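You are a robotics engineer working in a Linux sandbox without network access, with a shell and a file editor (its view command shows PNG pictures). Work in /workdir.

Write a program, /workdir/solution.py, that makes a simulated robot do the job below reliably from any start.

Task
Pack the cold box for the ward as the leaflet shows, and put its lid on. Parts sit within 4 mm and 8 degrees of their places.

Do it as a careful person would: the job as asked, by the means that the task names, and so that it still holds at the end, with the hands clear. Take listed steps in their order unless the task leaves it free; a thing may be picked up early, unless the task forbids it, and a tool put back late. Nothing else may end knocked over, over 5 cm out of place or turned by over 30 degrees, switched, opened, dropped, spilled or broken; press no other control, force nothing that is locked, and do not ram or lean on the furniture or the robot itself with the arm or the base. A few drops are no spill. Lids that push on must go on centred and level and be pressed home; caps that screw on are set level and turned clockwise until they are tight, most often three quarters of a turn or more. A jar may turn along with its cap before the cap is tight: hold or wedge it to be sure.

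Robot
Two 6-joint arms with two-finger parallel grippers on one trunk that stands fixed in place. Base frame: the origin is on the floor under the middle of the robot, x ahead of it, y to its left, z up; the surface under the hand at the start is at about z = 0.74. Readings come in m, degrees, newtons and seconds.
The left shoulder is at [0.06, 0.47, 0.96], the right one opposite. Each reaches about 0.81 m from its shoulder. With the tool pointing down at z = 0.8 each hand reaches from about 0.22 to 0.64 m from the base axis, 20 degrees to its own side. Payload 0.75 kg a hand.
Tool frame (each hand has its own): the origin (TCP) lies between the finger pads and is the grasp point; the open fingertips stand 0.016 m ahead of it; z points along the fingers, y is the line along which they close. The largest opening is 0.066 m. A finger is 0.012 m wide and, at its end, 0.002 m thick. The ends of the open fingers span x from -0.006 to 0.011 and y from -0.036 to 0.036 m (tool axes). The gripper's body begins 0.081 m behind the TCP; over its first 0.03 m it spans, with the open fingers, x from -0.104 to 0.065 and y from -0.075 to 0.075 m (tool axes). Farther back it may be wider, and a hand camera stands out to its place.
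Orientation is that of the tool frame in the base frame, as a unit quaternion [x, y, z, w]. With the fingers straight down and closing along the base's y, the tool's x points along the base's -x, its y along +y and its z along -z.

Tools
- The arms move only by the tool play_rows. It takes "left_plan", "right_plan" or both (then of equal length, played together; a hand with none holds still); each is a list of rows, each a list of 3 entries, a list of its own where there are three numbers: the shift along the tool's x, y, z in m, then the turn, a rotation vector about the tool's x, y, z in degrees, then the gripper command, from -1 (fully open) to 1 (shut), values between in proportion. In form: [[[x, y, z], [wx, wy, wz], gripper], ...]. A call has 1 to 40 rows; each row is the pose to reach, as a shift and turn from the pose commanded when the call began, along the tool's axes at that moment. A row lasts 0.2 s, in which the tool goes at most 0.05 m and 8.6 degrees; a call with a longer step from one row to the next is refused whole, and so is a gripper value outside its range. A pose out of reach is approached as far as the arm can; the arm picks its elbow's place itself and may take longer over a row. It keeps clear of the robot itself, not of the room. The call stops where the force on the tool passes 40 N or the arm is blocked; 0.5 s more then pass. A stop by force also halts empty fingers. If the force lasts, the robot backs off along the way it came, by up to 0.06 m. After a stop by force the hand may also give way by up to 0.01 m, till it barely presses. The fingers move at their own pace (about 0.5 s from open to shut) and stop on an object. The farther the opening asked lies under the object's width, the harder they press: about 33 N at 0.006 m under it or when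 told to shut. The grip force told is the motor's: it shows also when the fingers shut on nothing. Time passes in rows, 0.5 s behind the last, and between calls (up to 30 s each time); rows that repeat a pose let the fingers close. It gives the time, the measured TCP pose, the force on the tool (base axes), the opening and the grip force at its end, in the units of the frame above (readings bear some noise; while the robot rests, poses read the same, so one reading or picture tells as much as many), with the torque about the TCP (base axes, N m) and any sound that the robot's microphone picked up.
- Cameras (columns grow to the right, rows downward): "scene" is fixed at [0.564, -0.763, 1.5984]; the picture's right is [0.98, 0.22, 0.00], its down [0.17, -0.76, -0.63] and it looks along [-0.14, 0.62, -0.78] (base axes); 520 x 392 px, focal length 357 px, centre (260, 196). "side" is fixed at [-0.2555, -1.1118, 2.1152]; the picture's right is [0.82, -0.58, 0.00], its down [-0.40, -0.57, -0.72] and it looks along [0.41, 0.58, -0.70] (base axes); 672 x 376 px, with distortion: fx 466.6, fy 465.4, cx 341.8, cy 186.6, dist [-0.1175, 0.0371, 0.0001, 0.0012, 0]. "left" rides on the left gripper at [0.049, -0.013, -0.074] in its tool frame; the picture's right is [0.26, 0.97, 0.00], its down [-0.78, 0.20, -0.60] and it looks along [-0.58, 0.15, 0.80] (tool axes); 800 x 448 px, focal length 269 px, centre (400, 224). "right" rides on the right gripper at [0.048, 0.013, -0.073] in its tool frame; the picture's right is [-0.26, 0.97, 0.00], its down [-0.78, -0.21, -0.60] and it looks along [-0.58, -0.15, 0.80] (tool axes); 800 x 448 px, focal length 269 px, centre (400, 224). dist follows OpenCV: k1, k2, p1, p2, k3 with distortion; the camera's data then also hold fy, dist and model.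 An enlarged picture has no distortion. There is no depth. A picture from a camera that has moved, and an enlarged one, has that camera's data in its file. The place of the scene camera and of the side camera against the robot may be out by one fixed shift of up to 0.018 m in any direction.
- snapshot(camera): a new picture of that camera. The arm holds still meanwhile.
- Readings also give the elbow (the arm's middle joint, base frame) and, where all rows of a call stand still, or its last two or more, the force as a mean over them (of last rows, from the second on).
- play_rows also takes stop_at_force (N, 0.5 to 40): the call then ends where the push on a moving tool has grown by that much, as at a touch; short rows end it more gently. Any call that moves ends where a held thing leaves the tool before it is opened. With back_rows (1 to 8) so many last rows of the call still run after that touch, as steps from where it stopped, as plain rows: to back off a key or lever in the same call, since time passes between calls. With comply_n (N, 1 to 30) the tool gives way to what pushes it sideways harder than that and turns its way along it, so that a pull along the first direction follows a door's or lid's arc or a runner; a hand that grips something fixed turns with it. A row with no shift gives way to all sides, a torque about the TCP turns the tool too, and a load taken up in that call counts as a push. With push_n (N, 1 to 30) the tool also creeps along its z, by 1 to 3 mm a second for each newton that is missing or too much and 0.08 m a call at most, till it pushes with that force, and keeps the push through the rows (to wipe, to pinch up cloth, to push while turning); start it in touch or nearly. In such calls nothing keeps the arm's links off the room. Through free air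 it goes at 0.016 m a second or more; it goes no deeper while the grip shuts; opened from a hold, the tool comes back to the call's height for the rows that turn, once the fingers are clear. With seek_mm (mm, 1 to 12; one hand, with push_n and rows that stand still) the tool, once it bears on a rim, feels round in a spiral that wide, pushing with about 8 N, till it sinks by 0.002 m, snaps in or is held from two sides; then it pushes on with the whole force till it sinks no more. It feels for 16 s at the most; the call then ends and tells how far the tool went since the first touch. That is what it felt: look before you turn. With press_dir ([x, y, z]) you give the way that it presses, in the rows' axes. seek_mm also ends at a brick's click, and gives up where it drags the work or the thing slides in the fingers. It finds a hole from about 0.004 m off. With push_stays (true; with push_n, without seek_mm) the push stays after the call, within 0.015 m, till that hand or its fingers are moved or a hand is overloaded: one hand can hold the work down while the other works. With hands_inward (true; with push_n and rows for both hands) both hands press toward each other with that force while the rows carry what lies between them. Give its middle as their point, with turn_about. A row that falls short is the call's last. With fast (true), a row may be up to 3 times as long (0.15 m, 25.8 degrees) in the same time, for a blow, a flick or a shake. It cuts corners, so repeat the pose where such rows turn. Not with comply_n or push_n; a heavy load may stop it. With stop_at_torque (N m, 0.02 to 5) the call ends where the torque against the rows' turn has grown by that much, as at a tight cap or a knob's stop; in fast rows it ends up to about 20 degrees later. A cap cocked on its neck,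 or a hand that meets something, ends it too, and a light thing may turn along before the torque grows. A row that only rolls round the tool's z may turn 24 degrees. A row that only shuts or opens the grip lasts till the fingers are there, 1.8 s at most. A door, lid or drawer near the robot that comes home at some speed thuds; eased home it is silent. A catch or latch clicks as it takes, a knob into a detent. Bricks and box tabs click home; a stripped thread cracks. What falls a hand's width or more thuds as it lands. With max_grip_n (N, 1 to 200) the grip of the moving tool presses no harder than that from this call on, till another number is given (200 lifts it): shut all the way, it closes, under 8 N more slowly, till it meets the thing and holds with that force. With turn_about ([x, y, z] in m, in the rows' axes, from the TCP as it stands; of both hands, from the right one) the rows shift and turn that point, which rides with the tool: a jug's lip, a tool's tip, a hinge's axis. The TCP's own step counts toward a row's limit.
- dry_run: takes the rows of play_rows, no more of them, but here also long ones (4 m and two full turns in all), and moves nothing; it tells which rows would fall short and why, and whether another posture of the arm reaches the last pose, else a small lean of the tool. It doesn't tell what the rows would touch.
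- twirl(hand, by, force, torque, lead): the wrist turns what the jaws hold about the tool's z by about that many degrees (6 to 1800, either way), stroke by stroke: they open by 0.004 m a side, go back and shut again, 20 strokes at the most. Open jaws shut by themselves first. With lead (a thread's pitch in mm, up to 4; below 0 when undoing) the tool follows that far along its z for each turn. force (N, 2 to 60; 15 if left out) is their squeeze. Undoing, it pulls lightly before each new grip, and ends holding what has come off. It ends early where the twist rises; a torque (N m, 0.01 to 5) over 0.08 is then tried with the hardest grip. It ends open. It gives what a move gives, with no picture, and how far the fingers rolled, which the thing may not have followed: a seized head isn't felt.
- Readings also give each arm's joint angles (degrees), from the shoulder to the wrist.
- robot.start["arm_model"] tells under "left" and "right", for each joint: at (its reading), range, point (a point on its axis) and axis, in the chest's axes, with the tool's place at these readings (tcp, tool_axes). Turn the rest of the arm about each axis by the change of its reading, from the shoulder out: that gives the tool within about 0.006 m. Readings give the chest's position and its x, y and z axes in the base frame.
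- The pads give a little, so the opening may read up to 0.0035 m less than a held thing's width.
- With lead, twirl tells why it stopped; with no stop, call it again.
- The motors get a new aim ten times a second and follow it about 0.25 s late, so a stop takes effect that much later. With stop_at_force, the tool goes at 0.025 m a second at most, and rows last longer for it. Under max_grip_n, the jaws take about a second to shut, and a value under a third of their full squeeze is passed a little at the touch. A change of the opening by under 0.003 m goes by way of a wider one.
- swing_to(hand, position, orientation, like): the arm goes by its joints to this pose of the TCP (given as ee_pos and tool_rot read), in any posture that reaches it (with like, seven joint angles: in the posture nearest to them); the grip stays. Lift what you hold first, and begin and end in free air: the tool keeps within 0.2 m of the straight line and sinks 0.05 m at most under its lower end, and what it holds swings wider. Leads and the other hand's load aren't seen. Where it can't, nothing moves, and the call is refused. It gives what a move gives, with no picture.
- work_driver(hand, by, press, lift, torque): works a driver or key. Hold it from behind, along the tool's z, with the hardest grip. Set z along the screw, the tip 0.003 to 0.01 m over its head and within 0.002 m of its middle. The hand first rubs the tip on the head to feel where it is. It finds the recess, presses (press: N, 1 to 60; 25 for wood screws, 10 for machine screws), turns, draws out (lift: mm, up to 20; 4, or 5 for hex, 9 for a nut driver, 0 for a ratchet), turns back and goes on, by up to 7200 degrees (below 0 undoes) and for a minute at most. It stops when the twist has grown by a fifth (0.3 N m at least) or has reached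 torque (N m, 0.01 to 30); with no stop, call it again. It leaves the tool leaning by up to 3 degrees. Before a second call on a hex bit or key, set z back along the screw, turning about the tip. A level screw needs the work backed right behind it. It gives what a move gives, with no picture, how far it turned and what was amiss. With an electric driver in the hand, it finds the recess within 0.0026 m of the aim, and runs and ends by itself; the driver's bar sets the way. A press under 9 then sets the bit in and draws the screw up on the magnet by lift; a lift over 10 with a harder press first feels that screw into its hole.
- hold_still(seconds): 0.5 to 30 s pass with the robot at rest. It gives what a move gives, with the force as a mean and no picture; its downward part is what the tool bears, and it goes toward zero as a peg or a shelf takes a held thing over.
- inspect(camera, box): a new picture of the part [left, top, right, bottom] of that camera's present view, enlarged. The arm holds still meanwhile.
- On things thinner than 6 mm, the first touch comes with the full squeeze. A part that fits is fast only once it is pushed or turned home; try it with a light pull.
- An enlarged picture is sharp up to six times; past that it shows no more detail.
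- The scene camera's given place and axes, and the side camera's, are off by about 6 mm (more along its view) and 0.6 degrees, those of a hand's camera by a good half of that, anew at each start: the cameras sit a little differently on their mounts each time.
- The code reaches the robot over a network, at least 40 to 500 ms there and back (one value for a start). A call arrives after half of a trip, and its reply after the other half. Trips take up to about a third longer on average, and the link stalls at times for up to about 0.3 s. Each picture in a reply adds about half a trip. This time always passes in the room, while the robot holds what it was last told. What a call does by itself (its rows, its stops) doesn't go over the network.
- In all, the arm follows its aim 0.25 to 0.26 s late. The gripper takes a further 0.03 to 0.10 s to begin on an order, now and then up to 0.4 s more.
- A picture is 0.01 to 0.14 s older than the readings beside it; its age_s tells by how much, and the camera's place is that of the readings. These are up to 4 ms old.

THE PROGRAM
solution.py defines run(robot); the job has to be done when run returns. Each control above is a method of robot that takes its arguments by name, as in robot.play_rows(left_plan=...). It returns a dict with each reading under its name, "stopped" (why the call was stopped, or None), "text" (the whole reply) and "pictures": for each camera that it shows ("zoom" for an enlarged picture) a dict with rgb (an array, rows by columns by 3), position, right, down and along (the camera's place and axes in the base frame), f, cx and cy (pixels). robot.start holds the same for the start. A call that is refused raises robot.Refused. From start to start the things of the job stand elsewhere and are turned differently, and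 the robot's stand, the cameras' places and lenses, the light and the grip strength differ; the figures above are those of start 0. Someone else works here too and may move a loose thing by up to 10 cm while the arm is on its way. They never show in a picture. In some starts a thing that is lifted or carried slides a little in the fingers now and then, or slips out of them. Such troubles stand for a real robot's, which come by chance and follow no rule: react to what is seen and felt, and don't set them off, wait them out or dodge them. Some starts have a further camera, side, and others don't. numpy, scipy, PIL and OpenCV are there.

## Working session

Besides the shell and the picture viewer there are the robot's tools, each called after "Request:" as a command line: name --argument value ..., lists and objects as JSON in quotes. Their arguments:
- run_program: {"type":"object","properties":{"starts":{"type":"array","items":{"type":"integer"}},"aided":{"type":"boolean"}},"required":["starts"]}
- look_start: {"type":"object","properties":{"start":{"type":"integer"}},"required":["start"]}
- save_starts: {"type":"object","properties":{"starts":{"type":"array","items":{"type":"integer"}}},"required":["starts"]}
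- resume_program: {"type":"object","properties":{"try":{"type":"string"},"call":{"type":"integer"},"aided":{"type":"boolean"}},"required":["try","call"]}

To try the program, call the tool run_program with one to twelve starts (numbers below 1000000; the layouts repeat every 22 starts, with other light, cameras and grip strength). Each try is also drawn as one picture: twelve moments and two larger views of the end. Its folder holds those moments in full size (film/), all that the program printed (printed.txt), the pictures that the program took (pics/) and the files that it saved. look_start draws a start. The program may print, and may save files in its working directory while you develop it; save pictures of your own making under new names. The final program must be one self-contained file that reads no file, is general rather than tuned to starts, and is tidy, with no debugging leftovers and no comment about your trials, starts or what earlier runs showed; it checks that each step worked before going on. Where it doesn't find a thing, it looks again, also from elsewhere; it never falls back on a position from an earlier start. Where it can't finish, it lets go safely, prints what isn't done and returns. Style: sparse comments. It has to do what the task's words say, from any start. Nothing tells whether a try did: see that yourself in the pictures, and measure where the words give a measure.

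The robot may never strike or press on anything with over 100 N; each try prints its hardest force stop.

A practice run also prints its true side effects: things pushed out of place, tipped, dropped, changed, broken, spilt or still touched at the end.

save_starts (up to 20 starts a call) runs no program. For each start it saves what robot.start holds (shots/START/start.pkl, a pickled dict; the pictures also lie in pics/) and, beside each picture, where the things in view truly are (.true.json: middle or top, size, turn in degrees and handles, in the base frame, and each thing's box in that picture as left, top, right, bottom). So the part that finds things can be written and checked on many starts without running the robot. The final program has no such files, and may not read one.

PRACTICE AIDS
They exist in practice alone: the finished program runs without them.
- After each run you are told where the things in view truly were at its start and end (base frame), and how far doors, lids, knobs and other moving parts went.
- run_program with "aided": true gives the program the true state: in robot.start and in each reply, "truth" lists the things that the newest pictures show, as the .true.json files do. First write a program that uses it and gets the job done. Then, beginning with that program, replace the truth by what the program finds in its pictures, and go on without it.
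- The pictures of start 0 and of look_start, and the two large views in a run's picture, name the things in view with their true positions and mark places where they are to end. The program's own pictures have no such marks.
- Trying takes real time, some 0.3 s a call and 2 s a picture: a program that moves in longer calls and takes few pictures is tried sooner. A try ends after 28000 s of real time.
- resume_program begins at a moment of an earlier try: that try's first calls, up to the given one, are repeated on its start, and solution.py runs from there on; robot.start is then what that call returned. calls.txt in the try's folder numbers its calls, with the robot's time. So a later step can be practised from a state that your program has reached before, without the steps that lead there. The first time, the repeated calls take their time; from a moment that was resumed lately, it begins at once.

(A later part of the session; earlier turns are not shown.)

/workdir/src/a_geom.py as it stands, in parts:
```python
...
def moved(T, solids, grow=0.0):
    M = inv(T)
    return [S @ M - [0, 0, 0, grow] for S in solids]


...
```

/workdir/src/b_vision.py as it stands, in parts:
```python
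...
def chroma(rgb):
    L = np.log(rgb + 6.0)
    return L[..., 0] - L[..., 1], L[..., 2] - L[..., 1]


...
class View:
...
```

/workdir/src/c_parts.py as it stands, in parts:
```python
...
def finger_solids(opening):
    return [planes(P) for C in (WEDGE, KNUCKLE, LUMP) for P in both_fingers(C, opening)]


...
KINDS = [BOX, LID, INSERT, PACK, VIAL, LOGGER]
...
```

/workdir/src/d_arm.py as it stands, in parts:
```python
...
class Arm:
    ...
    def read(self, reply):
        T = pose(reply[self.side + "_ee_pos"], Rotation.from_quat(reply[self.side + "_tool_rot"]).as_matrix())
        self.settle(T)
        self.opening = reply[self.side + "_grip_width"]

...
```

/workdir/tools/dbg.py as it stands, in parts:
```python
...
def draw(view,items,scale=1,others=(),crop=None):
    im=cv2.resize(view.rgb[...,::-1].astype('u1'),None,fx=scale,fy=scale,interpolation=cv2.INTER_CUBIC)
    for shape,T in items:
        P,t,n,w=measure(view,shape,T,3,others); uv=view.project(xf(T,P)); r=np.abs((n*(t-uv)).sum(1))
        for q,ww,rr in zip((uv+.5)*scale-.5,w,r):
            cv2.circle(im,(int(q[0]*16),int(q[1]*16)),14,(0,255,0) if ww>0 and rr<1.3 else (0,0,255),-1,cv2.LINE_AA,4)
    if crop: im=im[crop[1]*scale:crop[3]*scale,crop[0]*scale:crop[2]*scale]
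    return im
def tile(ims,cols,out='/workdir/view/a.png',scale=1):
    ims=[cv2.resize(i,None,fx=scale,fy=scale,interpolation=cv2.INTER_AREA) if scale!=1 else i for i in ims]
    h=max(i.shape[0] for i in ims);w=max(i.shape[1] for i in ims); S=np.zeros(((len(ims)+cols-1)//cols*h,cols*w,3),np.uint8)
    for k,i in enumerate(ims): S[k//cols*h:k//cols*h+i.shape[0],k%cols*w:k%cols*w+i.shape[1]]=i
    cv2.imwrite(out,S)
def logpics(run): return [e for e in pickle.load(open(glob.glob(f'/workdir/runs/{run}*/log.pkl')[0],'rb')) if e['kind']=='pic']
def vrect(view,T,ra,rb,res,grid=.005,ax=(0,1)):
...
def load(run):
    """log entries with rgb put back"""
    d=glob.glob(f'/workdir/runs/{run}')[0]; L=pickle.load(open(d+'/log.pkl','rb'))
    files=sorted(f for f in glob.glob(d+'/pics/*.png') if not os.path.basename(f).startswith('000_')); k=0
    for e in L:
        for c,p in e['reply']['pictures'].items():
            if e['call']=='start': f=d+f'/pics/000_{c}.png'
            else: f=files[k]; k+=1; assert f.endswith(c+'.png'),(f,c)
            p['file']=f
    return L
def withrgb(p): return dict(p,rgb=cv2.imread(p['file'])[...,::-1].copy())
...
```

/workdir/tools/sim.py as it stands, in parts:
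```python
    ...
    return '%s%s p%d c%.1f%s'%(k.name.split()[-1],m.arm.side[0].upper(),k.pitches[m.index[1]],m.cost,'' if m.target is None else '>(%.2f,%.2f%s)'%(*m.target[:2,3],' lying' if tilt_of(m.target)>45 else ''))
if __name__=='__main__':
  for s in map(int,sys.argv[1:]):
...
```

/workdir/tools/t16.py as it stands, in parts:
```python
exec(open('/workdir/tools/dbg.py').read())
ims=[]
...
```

```bash
cd /workdir && sed -n 1,75p runs/012_start0/debug.txt | cut -c1-150; cat > tools/ov.py <<'EOF'
exec(open('/workdir/tools/dbg.py').read())
def notes(run):
    d=glob.glob(f'/workdir/runs/{run}')[0]; L=load(run); N=pickle.load(open(d+'/notes.pkl','rb'))
    return {e['n']:e for e in L},N
KN={k.name:k for k in KINDS}
def nview(L,nt):
    c,p=next(iter(L[nt['n']]['reply']['pictures'].items()))
    return View(withrgb(p),nt['cam'],blockers=moved(nt['tool'],finger_solids(nt['opening']),0.002))
if __name__=='__main__':
    run=sys.argv[1]; ns=[int(x) for x in sys.argv[2].split(',')]; kinds=sys.argv[3].split(',') if len(sys.argv)>3 else None
    L,N=notes(run); ims=[]
    for n in ns:
        some={}
        for nt in N:
            if nt['n']==n and (kinds is None or nt['kind'] in kinds): some[(nt['kind'],nt['what'] if nt['what']!='part' else id(nt))]=nt
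        if not some:
            p=next(iter(L[n]['reply']['pictures'].values())); im=cv2.imread(p['file'])
        else:
            v=nview(L,next(iter(some.values()))); im=draw(v,[(KN[nt['kind']],nt['T']) for nt in some.values()])
        cv2.putText(im,str(n),(5,20),0,.7,(0,255,255),2); ims.append(im)
    tile(ims,2 if len(ims)>1 else 1)
EOF
```

```text
 21 MOVE cold box right at [ 0.466 -0.064  0.79 ] a15 p0 c0.1 > [0.33 0.  ] tilt 0 yaw 167 t=44
 23    box 273 0.99 [-1.0 0.8 0.5 mm 0.6 -0.3 0.0 deg]
 26   grasp err [1.1 0.1 1.7 mm 0.0 0.4 -0.1 deg]
 33    box 281 0.91 [-1.2 -1.5 0.0 mm -1.0 0.4 -0.9 deg]
 33 MOVE cool pack right at [ 0.502 -0.383  0.782] a0 p-7 c1.8  t=79
 35    part cool pack 73 0.97 [2.9 0.2 1.6 mm -0.5 -0.5 -0.4 deg]
 37   grasp err [0.5 0.3 -0.2 mm 0.2 0.1 -0.1 deg]
 40    load 85 0.96 vs first [0.7 -0.4 -0.9 mm -0.2 0.5 0.3 deg] open 16.0
 42    load 37 0.43 vs first [2.2 0.4 -1.5 mm 0.2 -1.5 3.4 deg] open 15.9
 42    load 59 0.65 vs first [8.8 0.4 2.0 mm 0.0 -8.4 4.3 deg] open 15.9
 42    box 95 0.99 [-0.1 1.8 -0.3 mm 0.2 -0.3 -0.1 deg]
 44    load 35 0.42 vs first [0.5 -0.1 -1.8 mm -0.0 0.0 3.7 deg] open 15.9
 44    load 39 0.50 vs first [4.2 0.0 -1.9 mm -0.1 -3.0 8.5 deg] open 15.9
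 44    box 173 1.00 [-0.2 0.3 0.1 mm -0.0 -0.2 0.0 deg]
 44   miss [-4.6 0.6 61.4 mm -0.2 0.6 0.1 deg] TRUE centre in box [ 75.   0. 110.] yaw 4 tilt 1
 46    load 30 0.47 vs first [0.0 0.3 -1.6 mm 0.2 0.3 3.2 deg] open 15.9
 46    load 40 0.70 vs first [-0.7 -0.3 -3.3 mm -0.1 1.6 4.2 deg] open 15.9
 46    box 162 0.99 [0.2 -0.1 -0.1 mm 0.0 0.0 0.0 deg]
 46   miss [-2.0 -1.1 59.9 mm -0.2 -0.9 3.6 deg] TRUE centre in box [ 77.  -2. 111.] yaw 4 tilt 1
 48    load 22 0.61 vs first [0.5 -0.1 -0.1 mm -0.0 -0.4 0.2 deg] open 15.9
 48    load 78 0.85 vs first [13.1 -0.8 9.3 mm -1.0 -14.9 -0.0 deg] open 15.9
 48    box 169 1.00 [-0.3 -0.1 0.2 mm 0.0 -0.0 -0.1 deg]
 48   miss [-11.8 1.3 69.6 mm 0.9 14.8 0.3 deg] TRUE centre in box [ 80.   0. 111.] yaw 0 tilt 0
 49   miss [-8.0 -0.3 42.8 mm -0.2 0.6 -0.8 deg] 
 51    load 10 0.45 vs first [-0.3 -0.1 0.2 mm 0.0 0.1 0.0 deg] open 16.0
 51    load 30 0.52 vs first [2.0 -0.3 -6.5 mm -0.1 0.1 -0.6 deg] open 16.0
 51    box 143 0.99 [0.6 -0.7 -1.2 mm -1.1 -0.6 -0.1 deg]
 51   miss [2.0 -4.4 9.7 mm -0.2 0.2 -0.1 deg] TRUE centre in box [79. -3. 53.] yaw 0 tilt 1
 55    box 201 1.00 [-1.0 0.7 1.4 mm 0.7 0.7 0.1 deg]
 55  SEATED cool pack False [-0.0 0.0 0.0 mm -0.0 -0.0 0.0 deg] TRUE centre in box [80. -3. 53.] yaw 0 tilt 0
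 55 MOVE cool pack right at [ 0.501 -0.538  0.777] a0 p-7 c2.2  t=117
 57    part cool pack 63 0.83 [5.5 1.7 1.5 mm -0.4 -5.4 -0.2 deg]
 59   grasp err [0.3 0.7 0.9 mm -0.2 -0.2 0.0 deg]
 62    load 46 0.51 vs first [-0.1 0.1 -0.2 mm 0.0 0.2 -0.3 deg] open 16.0
 62    load 45 0.49 vs first [7.3 -0.0 3.6 mm -0.1 -7.7 -0.2 deg] open 16.0
 64    load 44 0.49 vs first [-2.1 -0.3 -0.1 mm -0.2 1.8 -0.5 deg] open 16.0
 64    load 61 0.69 vs first [-4.9 -0.0 -2.7 mm 0.1 5.5 -0.3 deg] open 16.0
 64    box 114 0.77 [0.7 -1.1 0.0 mm 0.1 -0.2 0.0 deg]
 66    load 43 0.48 vs first [0.6 0.0 0.3 mm 0.1 -0.4 -0.0 deg] open 16.0
 66    load 66 0.73 vs first [-4.2 0.8 -2.1 mm 0.6 5.0 -0.0 deg] open 16.0
 66    box 81 0.83 [-0.3 0.6 -0.6 mm 0.3 -0.3 0.2 deg]
 66   miss [-8.0 -5.1 85.7 mm -1.9 6.3 -0.8 deg] TRUE centre in box [-82.  -4. 136.] yaw 0 tilt 5
 68    load 73 0.80 vs first [-1.0 1.0 0.1 mm 0.7 0.8 -0.4 deg] open 16.3
 68    box 96 0.92 [-0.0 -1.0 -0.3 mm -0.5 0.0 -0.1 deg]
 68   miss [-8.4 -5.7 85.6 mm -1.1 2.0 -0.5 deg] TRUE centre in box [-85.  -5. 137.] yaw 0 tilt 1
 69    STOPPED stopped in row 3 (right hand): the force on the tool passed its limit at 42 N (the readings are from after the stop); the commanded pos
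 70    load 73 0.80 vs first [-1.8 1.1 -0.1 mm 0.8 1.5 -0.5 deg] open 16.3
 70    box 94 0.90 [0.3 0.2 0.5 mm 0.1 0.0 -0.1 deg]
 70   miss [-8.7 -5.6 85.5 mm -1.1 2.5 -0.4 deg] TRUE centre in box [-85.  -5. 137.] yaw 0 tilt 2
 71    STOPPED stopped in row 13 (right hand): the force on the tool passed its limit at 42 N (the readings are from after the stop); the commanded po
 71   miss [-8.5 -8.0 86.2 mm -3.2 2.0 -0.2 deg] 
 72    load 63 0.68 vs first [-1.7 1.2 -0.1 mm 0.7 1.5 -0.7 deg] open 16.8
 72    load 66 0.69 vs first [-1.5 0.7 -1.3 mm 0.5 2.1 -0.8 deg] open 16.8
 72    box 97 0.90 [-0.0 -0.1 0.2 mm -0.1 0.0 0.1 deg]
 72   miss [-9.8 -8.0 85.9 mm -3.1 1.8 -0.2 deg] TRUE centre in box [-87.  -5. 137.] yaw 0 tilt 1
 75    load 67 0.73 vs first [-2.3 1.2 -0.1 mm 0.7 2.0 -0.8 deg] open 16.4
 75    box 99 0.92 [0.0 -0.4 -0.4 mm -0.0 0.0 0.1 deg]
 75   miss [-9.5 -8.2 85.7 mm -2.3 1.5 -0.5 deg] TRUE centre in box [-87.  -6. 137.] yaw 0 tilt 1
 76    STOPPED stopped in row 5 (right hand): the force on the tool passed its limit at 40 N (the readings are from after the stop); the commanded pos
 77    load 69 0.73 vs first [-3.4 1.4 -0.0 mm 0.8 3.0 -1.2 deg] open 16.4
 77    box 101 0.93 [-0.1 0.3 0.3 mm 0.1 0.2 -0.0 deg]
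 77   miss [-9.5 -8.1 85.6 mm -2.7 2.3 -0.4 deg] TRUE centre in box [-86.  -7. 137.] yaw 0 tilt 2
 79    load 72 0.77 vs first [-3.7 1.5 -0.0 mm 0.9 3.2 -1.3 deg] open 16.4
 79    box 97 0.89 [-0.4 -0.2 -0.5 mm -0.1 -0.1 0.0 deg]
 79   miss [-8.9 -8.0 85.6 mm -2.3 1.8 0.0 deg] TRUE centre in box [-86.  -7. 137.] yaw 1 tilt 2
 80    STOPPED stopped in row 9 (right hand): the force on the tool passed its limit at 45 N (the readings are from after the stop); the commanded pos
 80   miss [-8.7 -9.6 86.4 mm -3.5 2.0 -0.3 deg] 
 81    load 57 0.61 vs first [-2.8 0.6 1.2 mm 0.3 1.8 -1.5 deg] open 16.4
 81    load 60 0.68 vs first [-2.3 0.5 -1.7 mm 0.4 3.0 -1.4 deg] open 16.4
 81    box 98 0.89 [0.5 0.4 0.5 mm 0.1 -0.0 0.1 deg]
 81   miss [-10.2 -9.6 86.0 mm -3.5 1.9 -0.3 deg] TRUE centre in box [-87.  -7. 137.] yaw 1 tilt 1
 84    load 67 0.71 vs first [-3.6 1.6 -0.2 mm 0.9 3.1 -1.3 deg] open 16.3
 84    box 105 0.93 [-0.4 -0.2 -0.0 mm 0.1 0.2 -0.1 deg]
 84   miss [-8.6 -10.3 85.1 mm -3.1 1.4 0.2 deg] TRUE centre in box [-86.  -8. 137.] yaw 1 tilt 1
 85    STOPPED stopped in row 5 (right hand): the force on the tool passed its limit at 40 N (the readings are from after the stop); the commanded pos
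```

```bash
cd /workdir && python3 tools/ov.py 012_start0 35,40,42,46,48,51,55,62
```

```text
(no output)
```

View /workdir/view/a.png

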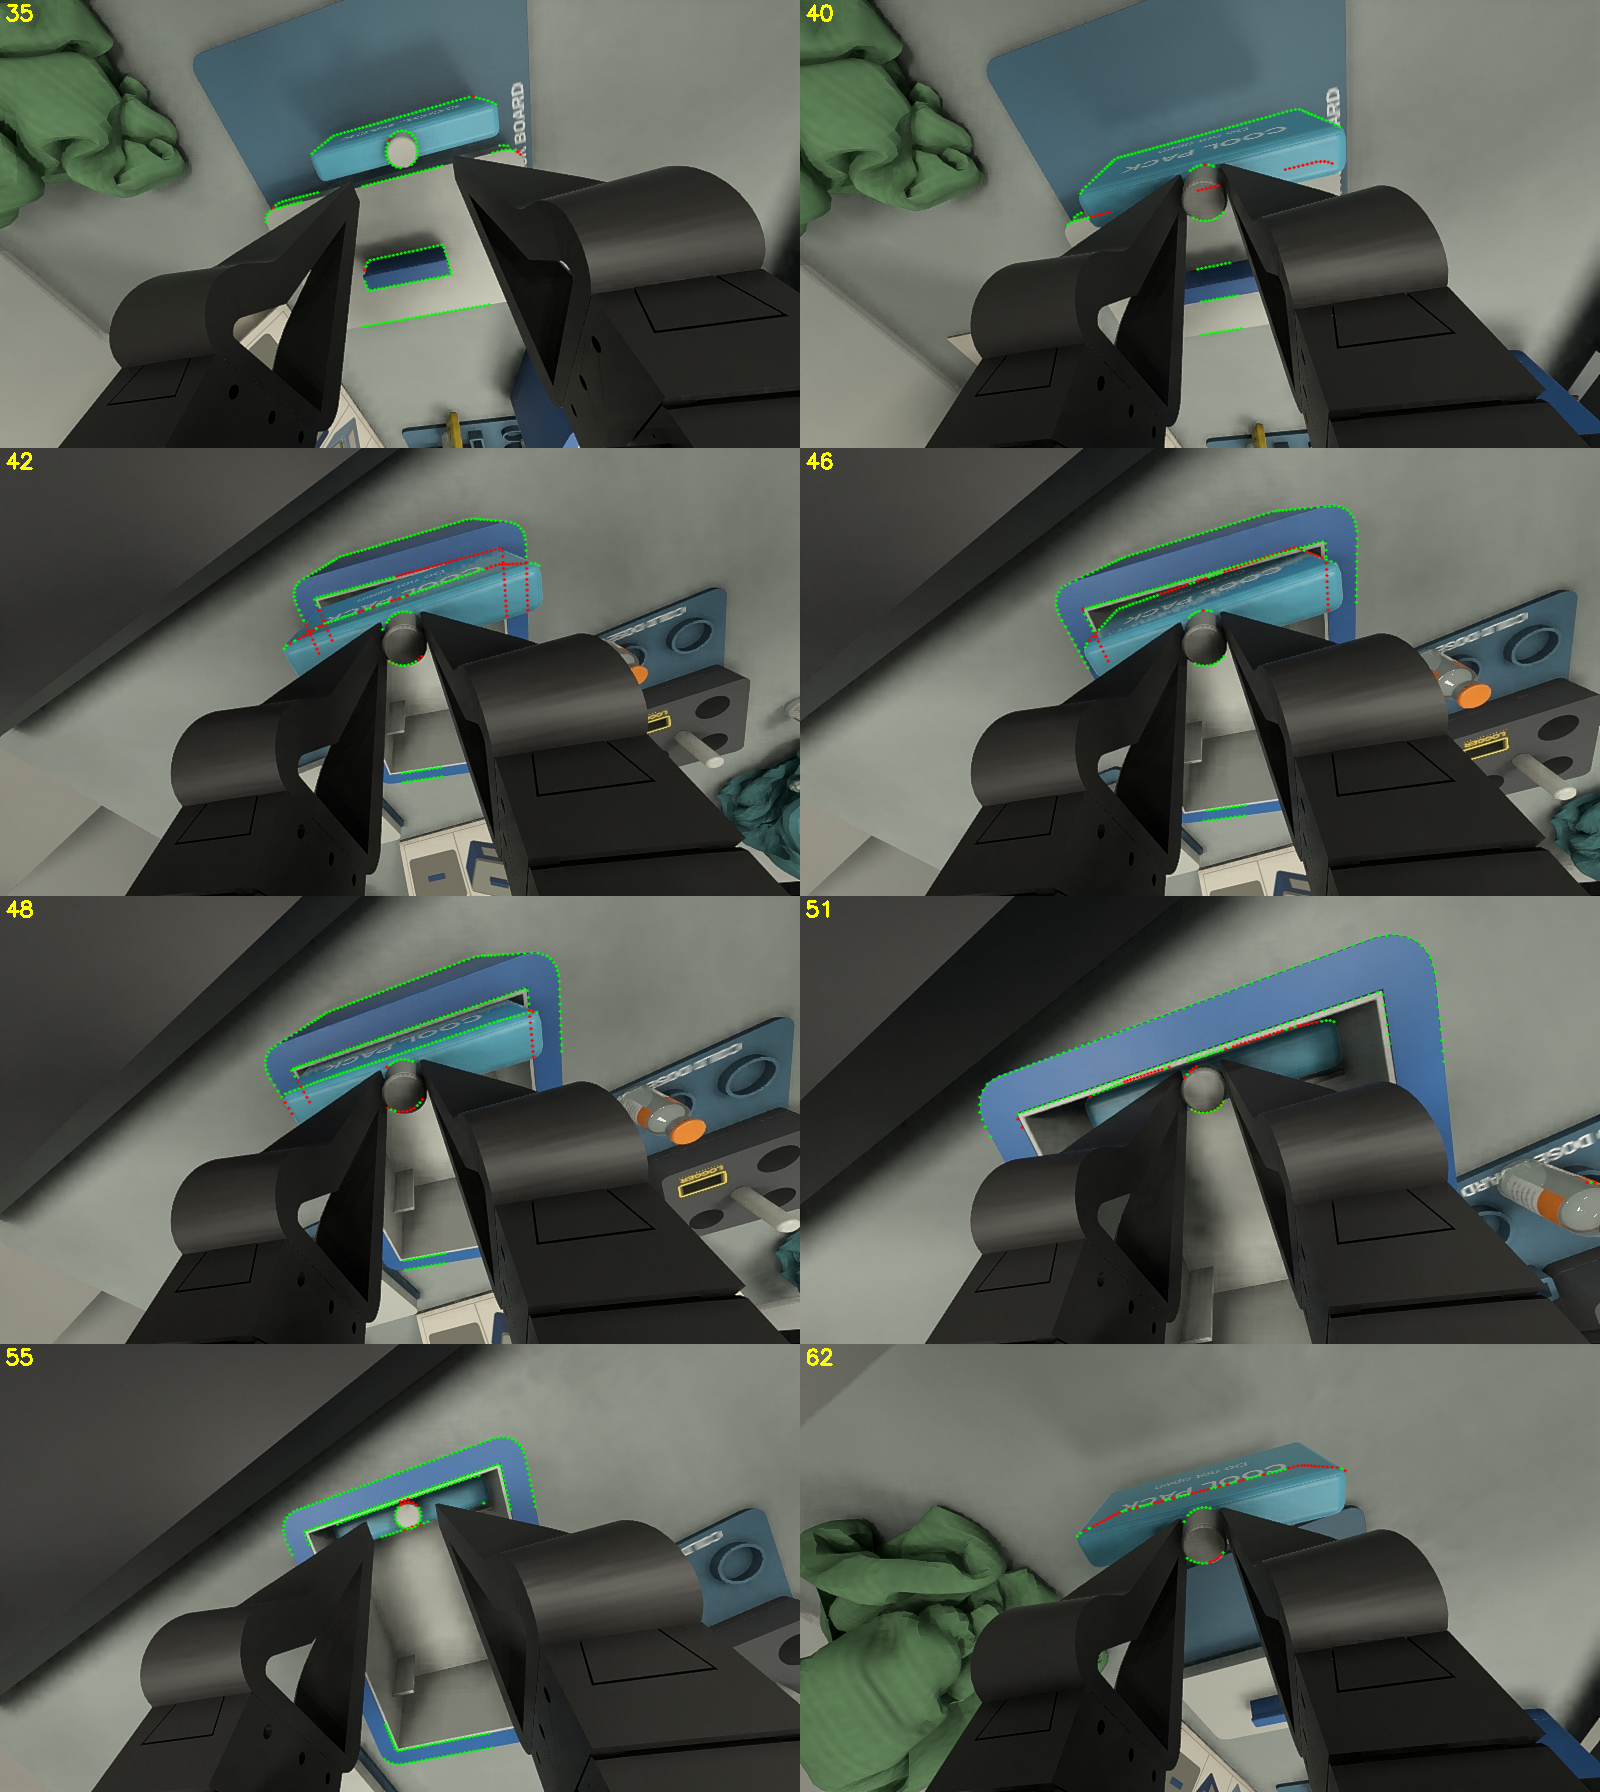

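```bash
cd /workdir && cat > tools/t20.py <<'EOF'
exec(open('/workdir/tools/ov.py').read().split("if __name__")[0])
L,N=notes('012_start0'); ims=[]
for n in (40,42,48,62,66,55):
    p=next(iter(L[n]['reply']['pictures'].values())); im=cv2.imread(p['file'])
    ims.append(cv2.resize(im[80:240,260:560],None,fx=2.6,fy=2.6,interpolation=cv2.INTER_CUBIC))
tile(ims,2)
EOF
python3 tools/t20.py; sed -n 1,215p runs/012_start17/debug.txt | grep -E "MOVE|SEATED|miss|down|STOP" | cut -c1-130 | head -70
```

```text
 21 MOVE cold box left at [0.528 0.024 0.79 ] a14 p15 c0.4 > [0.33 0.  ] tilt 0 yaw -153 t=40
 32 MOVE cool pack right at [ 0.556 -0.409  0.78 ] a0 p-7 c1.3  t=71
 45   miss [-15.9 -0.1 80.0 mm -1.5 2.7 -0.8 deg] TRUE centre in box [ 76.   1. 134.] yaw 173 tilt 18
 47   miss [-16.4 -0.2 79.6 mm -1.5 2.8 -0.7 deg] TRUE centre in box [ 76.   1. 134.] yaw 173 tilt 19
 49   miss [4.0 16.1 36.7 mm 2.0 -2.6 -1.8 deg] TRUE centre in box [ 65.   3. 102.] yaw 171 tilt 60
 50   miss [1.3 11.3 35.7 mm 1.1 -1.0 -0.8 deg] 
 52   miss [-18.1 10.1 4.6 mm -0.3 2.2 -1.1 deg] TRUE centre in box [53. -1. 91.] yaw -4 tilt 93
 56  SEATED cool pack False [-0.0 -0.0 0.0 mm 0.0 -0.0 0.0 deg] TRUE centre in box [17. -0. 26.] yaw 58 tilt 90
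 56 MOVE cool pack right at [ 0.507 -0.275  0.784] a0 p22 c2.3  t=106
 73   down [3.7 -2.7 0.0 mm -0.5 -0.8 -0.4 deg]
 76 MOVE cool pack right at [ 0.51  -0.27   0.784] a0 p22 c2.3  t=138
 94   down [2.8 -2.6 -0.2 mm -0.7 -0.7 -0.2 deg]
 97 MOVE cool pack right at [ 0.511 -0.27   0.784] a0 p22 c2.3  t=166
114   down [3.5 -2.6 -0.2 mm -0.5 -0.8 -0.2 deg]
117 MOVE cool pack right at [ 0.513 -0.267  0.784] a0 p22 c2.3  t=194
135   down [6.1 0.4 -0.4 mm -0.2 -0.8 0.4 deg]
138 MOVE cool pack right at [ 0.512 -0.263  0.784] a0 p22 c2.3  t=223
155   down [5.0 -2.3 -0.6 mm -0.7 -0.8 -0.0 deg]
158 MOVE cool pack right at [ 0.513 -0.259  0.784] a0 p22 c2.3  t=251
175   down [3.2 -2.4 -0.5 mm -0.4 -0.8 -0.1 deg]
178 MOVE cool pack right at [ 0.515 -0.257  0.784] a0 p22 c2.3  t=279
195   down [5.4 -2.3 -1.0 mm -0.7 -0.6 0.1 deg]
198 MOVE cool pack right at [ 0.516 -0.252  0.784] a0 p22 c2.3  t=306
216   down [2.9 -3.0 -0.3 mm -0.5 -0.5 -0.2 deg]
219 MOVE cool pack right at [ 0.519 -0.251  0.784] a0 p22 c2.3  t=336
237   down [1.1 -1.9 -0.6 mm -0.2 -0.2 -0.3 deg]
240 MOVE cool pack right at [ 0.519 -0.251  0.785] a0 p22 c2.3  t=364
258   down [1.4 -1.8 -1.0 mm -0.3 -0.6 -0.3 deg]
261 MOVE cool pack right at [ 0.52  -0.25   0.784] a0 p22 c2.3  t=392
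278    STOPPED stopped in row 4 (right hand): the held thing left the tool; the commanded pose is now the measured one
280 MOVE cool pack right at [ 0.505 -0.284  0.758] a0 p45 c10.1  t=417
298   down [-0.6 3.0 -3.5 mm -0.2 1.4 0.1 deg]
301 MOVE cool pack right at [ 0.511 -0.28   0.757] a0 p45 c10.0  t=457
318   down [-0.1 4.6 -2.0 mm 0.5 0.8 0.5 deg]
```

View /workdir/view/a.png

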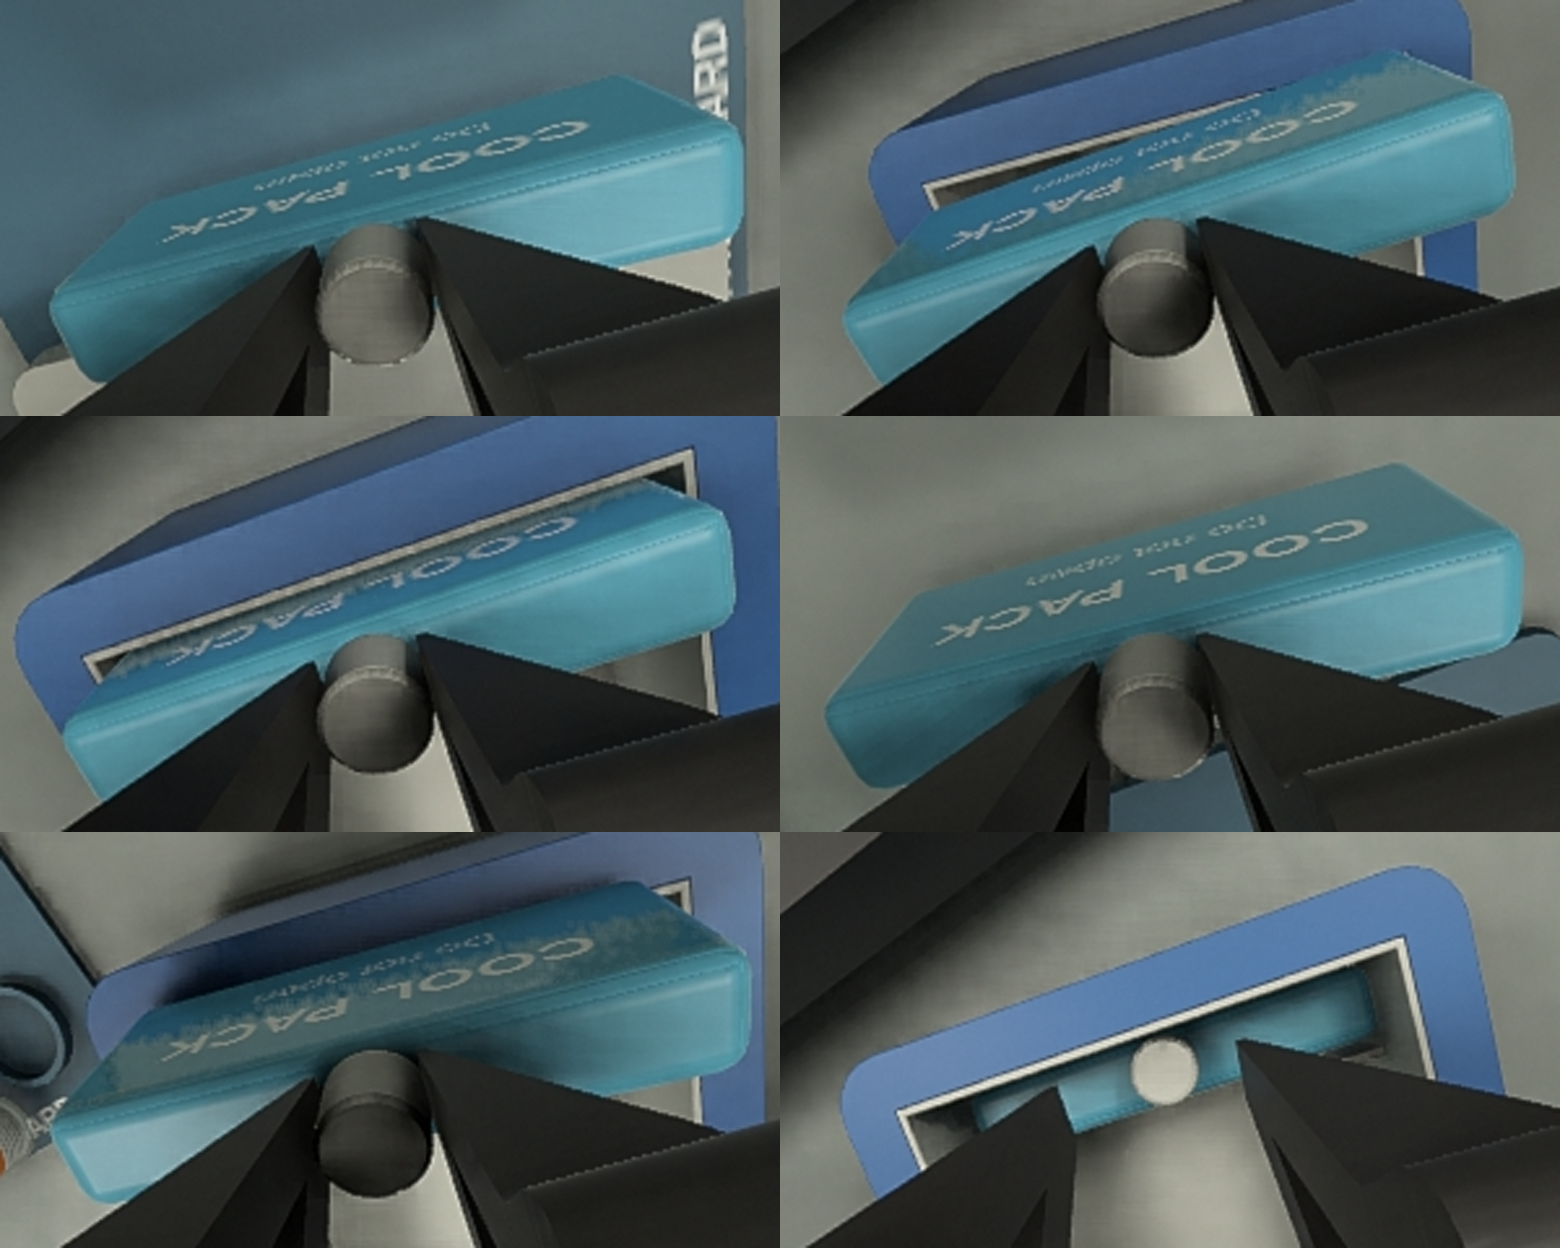

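```bash
cd /workdir && sed -n 1,50p runs/012_start17/debug.txt | cut -c1-150; python3 tools/ov.py 012_start17 34,39,41,43,45,49,65,67
```

```text
 21 MOVE cold box left at [0.528 0.024 0.79 ] a14 p15 c0.4 > [0.33 0.  ] tilt 0 yaw -153 t=40
 23    box 200 0.98 [-1.4 -0.7 0.5 mm -0.8 -0.1 0.0 deg]
 25   grasp err [0.1 -0.8 -0.5 mm -0.1 -0.1 -0.0 deg]
 32    box 268 0.94 [-0.4 4.9 -2.7 mm 2.9 0.3 0.3 deg]
 32 MOVE cool pack right at [ 0.556 -0.409  0.78 ] a0 p-7 c1.3  t=71
 35    part cool pack 51 0.70 [5.0 -2.3 0.0 mm -2.6 -2.7 0.4 deg]
 38   grasp err [-2.1 0.2 -2.7 mm -0.1 -0.9 0.1 deg]
 41    load 39 0.38 vs first [-1.9 -0.6 0.4 mm -0.1 0.3 1.4 deg] open 16.1
 41    load 55 0.52 vs first [4.4 -0.4 7.3 mm -0.0 -7.7 -6.2 deg] open 16.1
 43    load 27 0.28 vs first [-0.8 -0.1 0.0 mm -0.0 0.1 0.1 deg] open 16.1
 43    load 57 0.55 vs first [4.1 -0.2 8.1 mm -0.1 -7.5 -6.2 deg] open 16.1
 43    box 87 0.76 [0.7 -0.8 1.8 mm -0.8 -1.0 -0.0 deg]
 45    load 34 0.37 vs first [0.7 -0.0 0.5 mm 0.1 -0.1 -4.1 deg] open 16.2
 45    load 50 0.48 vs first [-0.2 0.0 7.2 mm -0.0 -2.7 -4.3 deg] open 16.2
 45    box 95 0.54 [-0.2 -0.6 0.5 mm -0.7 0.1 0.1 deg]
 45   miss [-15.9 -0.1 80.0 mm -1.5 2.7 -0.8 deg] TRUE centre in box [ 76.   1. 134.] yaw 173 tilt 18
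 47    load 36 0.40 vs first [0.6 -0.0 0.6 mm 0.1 0.1 -4.1 deg] open 16.2
 47    load 48 0.46 vs first [-0.3 -0.2 6.6 mm -0.1 -2.4 -4.4 deg] open 16.2
 47    box 112 0.64 [-0.4 -1.2 1.0 mm -1.1 0.4 0.0 deg]
 47   miss [-16.4 -0.2 79.6 mm -1.5 2.8 -0.7 deg] TRUE centre in box [ 76.   1. 134.] yaw 173 tilt 19
 49    load 12 0.44 vs first [-1.0 -0.2 -0.6 mm -0.0 -0.0 -0.0 deg] open 17.7
 49    load 15 0.27 vs first [10.8 -0.9 -0.4 mm -0.1 -9.5 -10.3 deg] open 17.7
 49    box 8 0.05 [1.1 -2.0 0.3 mm -0.4 0.4 0.5 deg]
 49   miss [4.0 16.1 36.7 mm 2.0 -2.6 -1.8 deg] TRUE centre in box [ 65.   3. 102.] yaw 171 tilt 60
 50   miss [1.3 11.3 35.7 mm 1.1 -1.0 -0.8 deg] 
 52    load 10 0.15 vs first [-1.2 0.1 0.1 mm 0.0 0.7 -1.6 deg] open 15.8
 52    load 27 0.43 vs first [7.5 -0.1 2.0 mm -0.0 -3.8 -2.0 deg] open 15.8
 52    box 2 0.01 [-1.9 -4.8 0.8 mm -0.4 0.2 -0.3 deg]
 52   miss [-18.1 10.1 4.6 mm -0.3 2.2 -1.1 deg] TRUE centre in box [53. -1. 91.] yaw -4 tilt 93
 56    box 64 0.27 [12.3 14.9 0.3 mm -0.7 0.2 -2.2 deg]
 56    part cool pack 6 1.00 [1.2 4.8 -0.1 mm 0.3 -0.2 0.3 deg]
 56  SEATED cool pack False [-0.0 -0.0 0.0 mm 0.0 -0.0 0.0 deg] TRUE centre in box [17. -0. 26.] yaw 58 tilt 90
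 56 MOVE cool pack right at [ 0.507 -0.275  0.784] a0 p22 c2.3  t=106
 58    box 19 0.73 [4.7 7.6 -3.0 mm -0.5 -0.2 -0.6 deg]
 58    part cool pack 96 0.90 [1.2 -0.9 -0.1 mm -0.4 -0.0 -0.6 deg]
 60   grasp err [0.8 -1.3 -0.0 mm 0.3 0.3 0.1 deg]
 63    load 146 0.91 vs first [-2.0 -0.1 0.2 mm 0.2 1.7 0.1 deg] open 16.3
 63    box 41 0.41 [0.6 14.1 0.1 mm -0.0 -0.5 -0.2 deg]
 65    load 139 0.87 vs first [-2.0 0.3 0.1 mm 0.2 1.6 0.2 deg] open 16.3
 67    load 140 0.86 vs first [-2.0 0.3 0.0 mm 0.2 1.5 0.1 deg] open 16.3
 67    box 1 0.05 [-0.3 0.5 0.3 mm -0.5 0.2 -0.0 deg]
 69    load 142 0.88 vs first [-2.1 0.3 0.0 mm 0.2 1.6 0.2 deg] open 16.3
 71    load 150 0.90 vs first [-2.8 -0.3 0.0 mm 0.1 2.0 0.5 deg] open 16.3
 71    box 59 0.50 [1.6 14.5 0.0 mm 0.0 -0.6 -0.5 deg]
 73   down [3.7 -2.7 0.0 mm -0.5 -0.8 -0.4 deg]
 76 MOVE cool pack right at [ 0.51  -0.27   0.784] a0 p22 c2.3  t=138
 78    box 24 0.80 [6.1 8.1 -3.0 mm -0.5 -0.2 -0.7 deg]
 78    part cool pack 97 0.90 [-1.2 0.6 -0.1 mm 0.3 -0.1 1.3 deg]
 81   grasp err [0.0 -1.2 0.1 mm 0.1 0.5 -0.2 deg]
 84    load 155 0.92 vs first [-2.6 -0.3 -1.1 mm 0.1 1.6 -0.1 deg] open 16.1Traceback (most recent call last):
  File "/workdir/tools/ov.py", line 17, in <module>
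    p=next(iter(L[n]['reply']['pictures'].values())); im=cv2.imread(p['file'])
StopIteration
```

View /workdir/view/a.png

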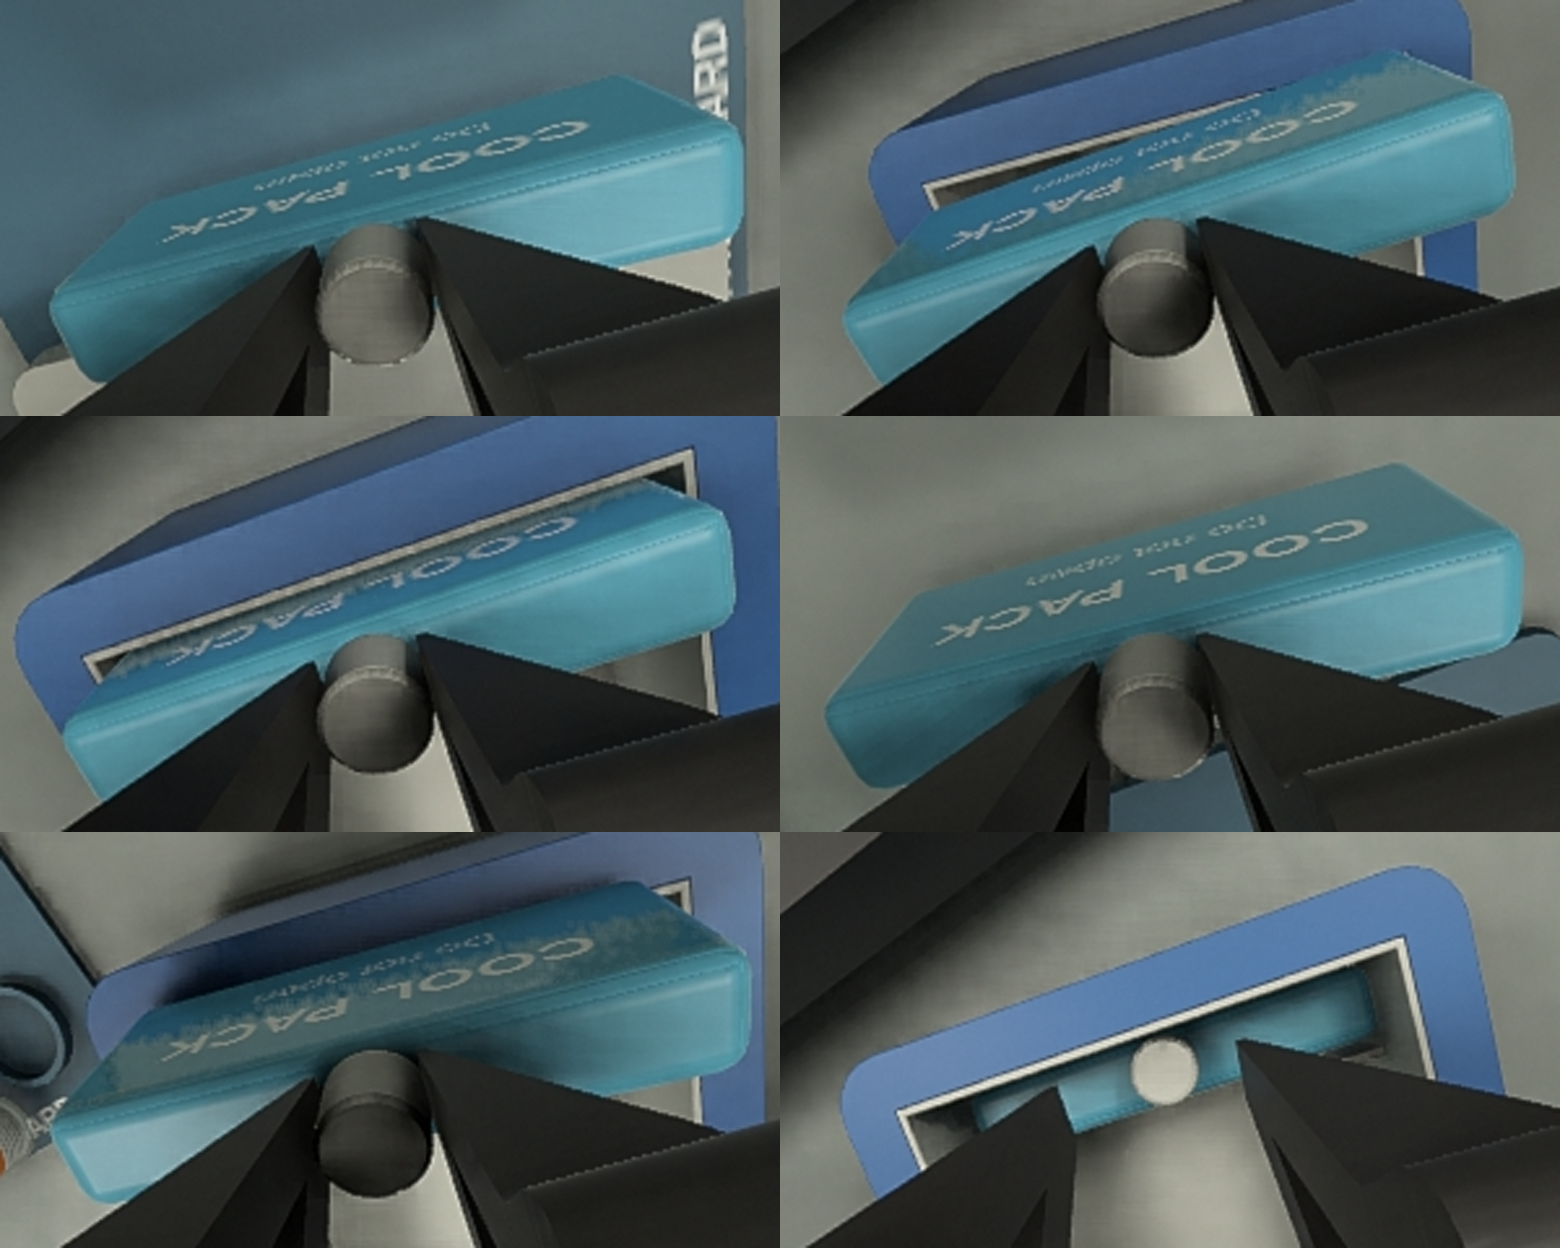

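```bash
cd /workdir && python3 tools/ov.py 012_start17 35,41,43,45,56,63,65,67
```

```text
(no output)
```

View /workdir/view/a.png

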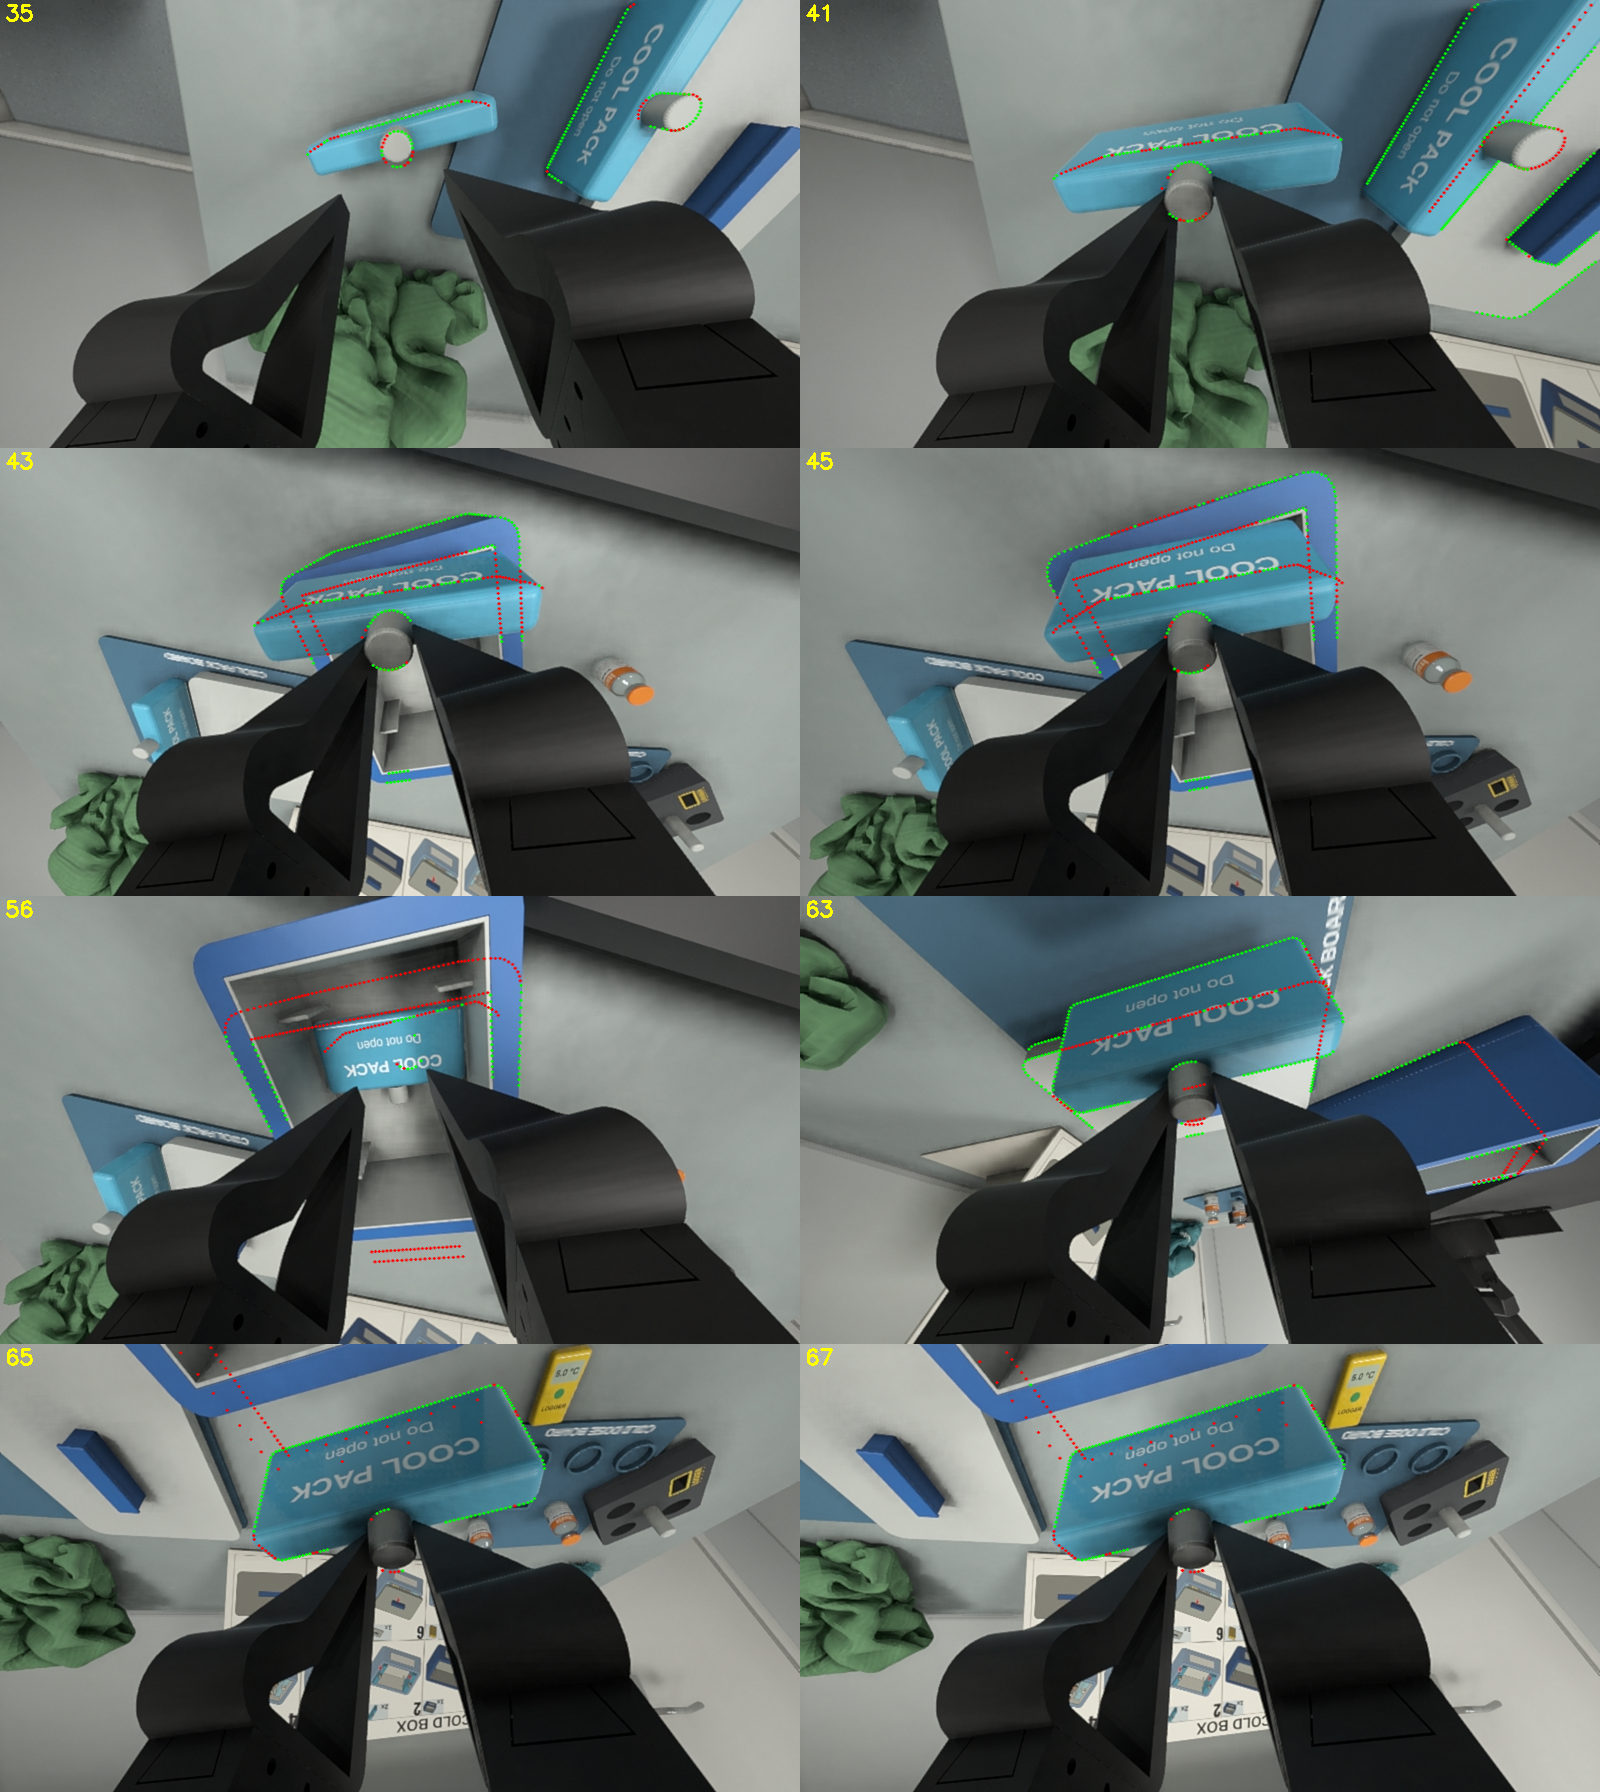

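```bash
cd /workdir && cat > tools/t21.py <<'EOF'
exec(open('/workdir/tools/ov.py').read().split("if __name__")[0])
ims=[]
for run,ns in (('012_start0',(35,42,48,55,62,66)),('012_start17',(35,41,45,56,63,65))):
    L,N=notes(run)
    for n in ns:
        p=next(iter(L[n]['reply']['pictures'].values())); v=View(withrgb(p))
        u,w=chroma(v.smooth); u=u-v.white[0]; w=w-v.white[1]
        c=-u-1.6*w
        g=np.clip(c/0.2,0,1)*(w>-0.08)
        im=cv2.applyColorMap((g*255).astype('u1'),cv2.COLORMAP_JET)
        ims.append(im[0:300,200:720])
tile(ims,3)
EOF
python3 tools/t21.py
```

```text
(no output)
```

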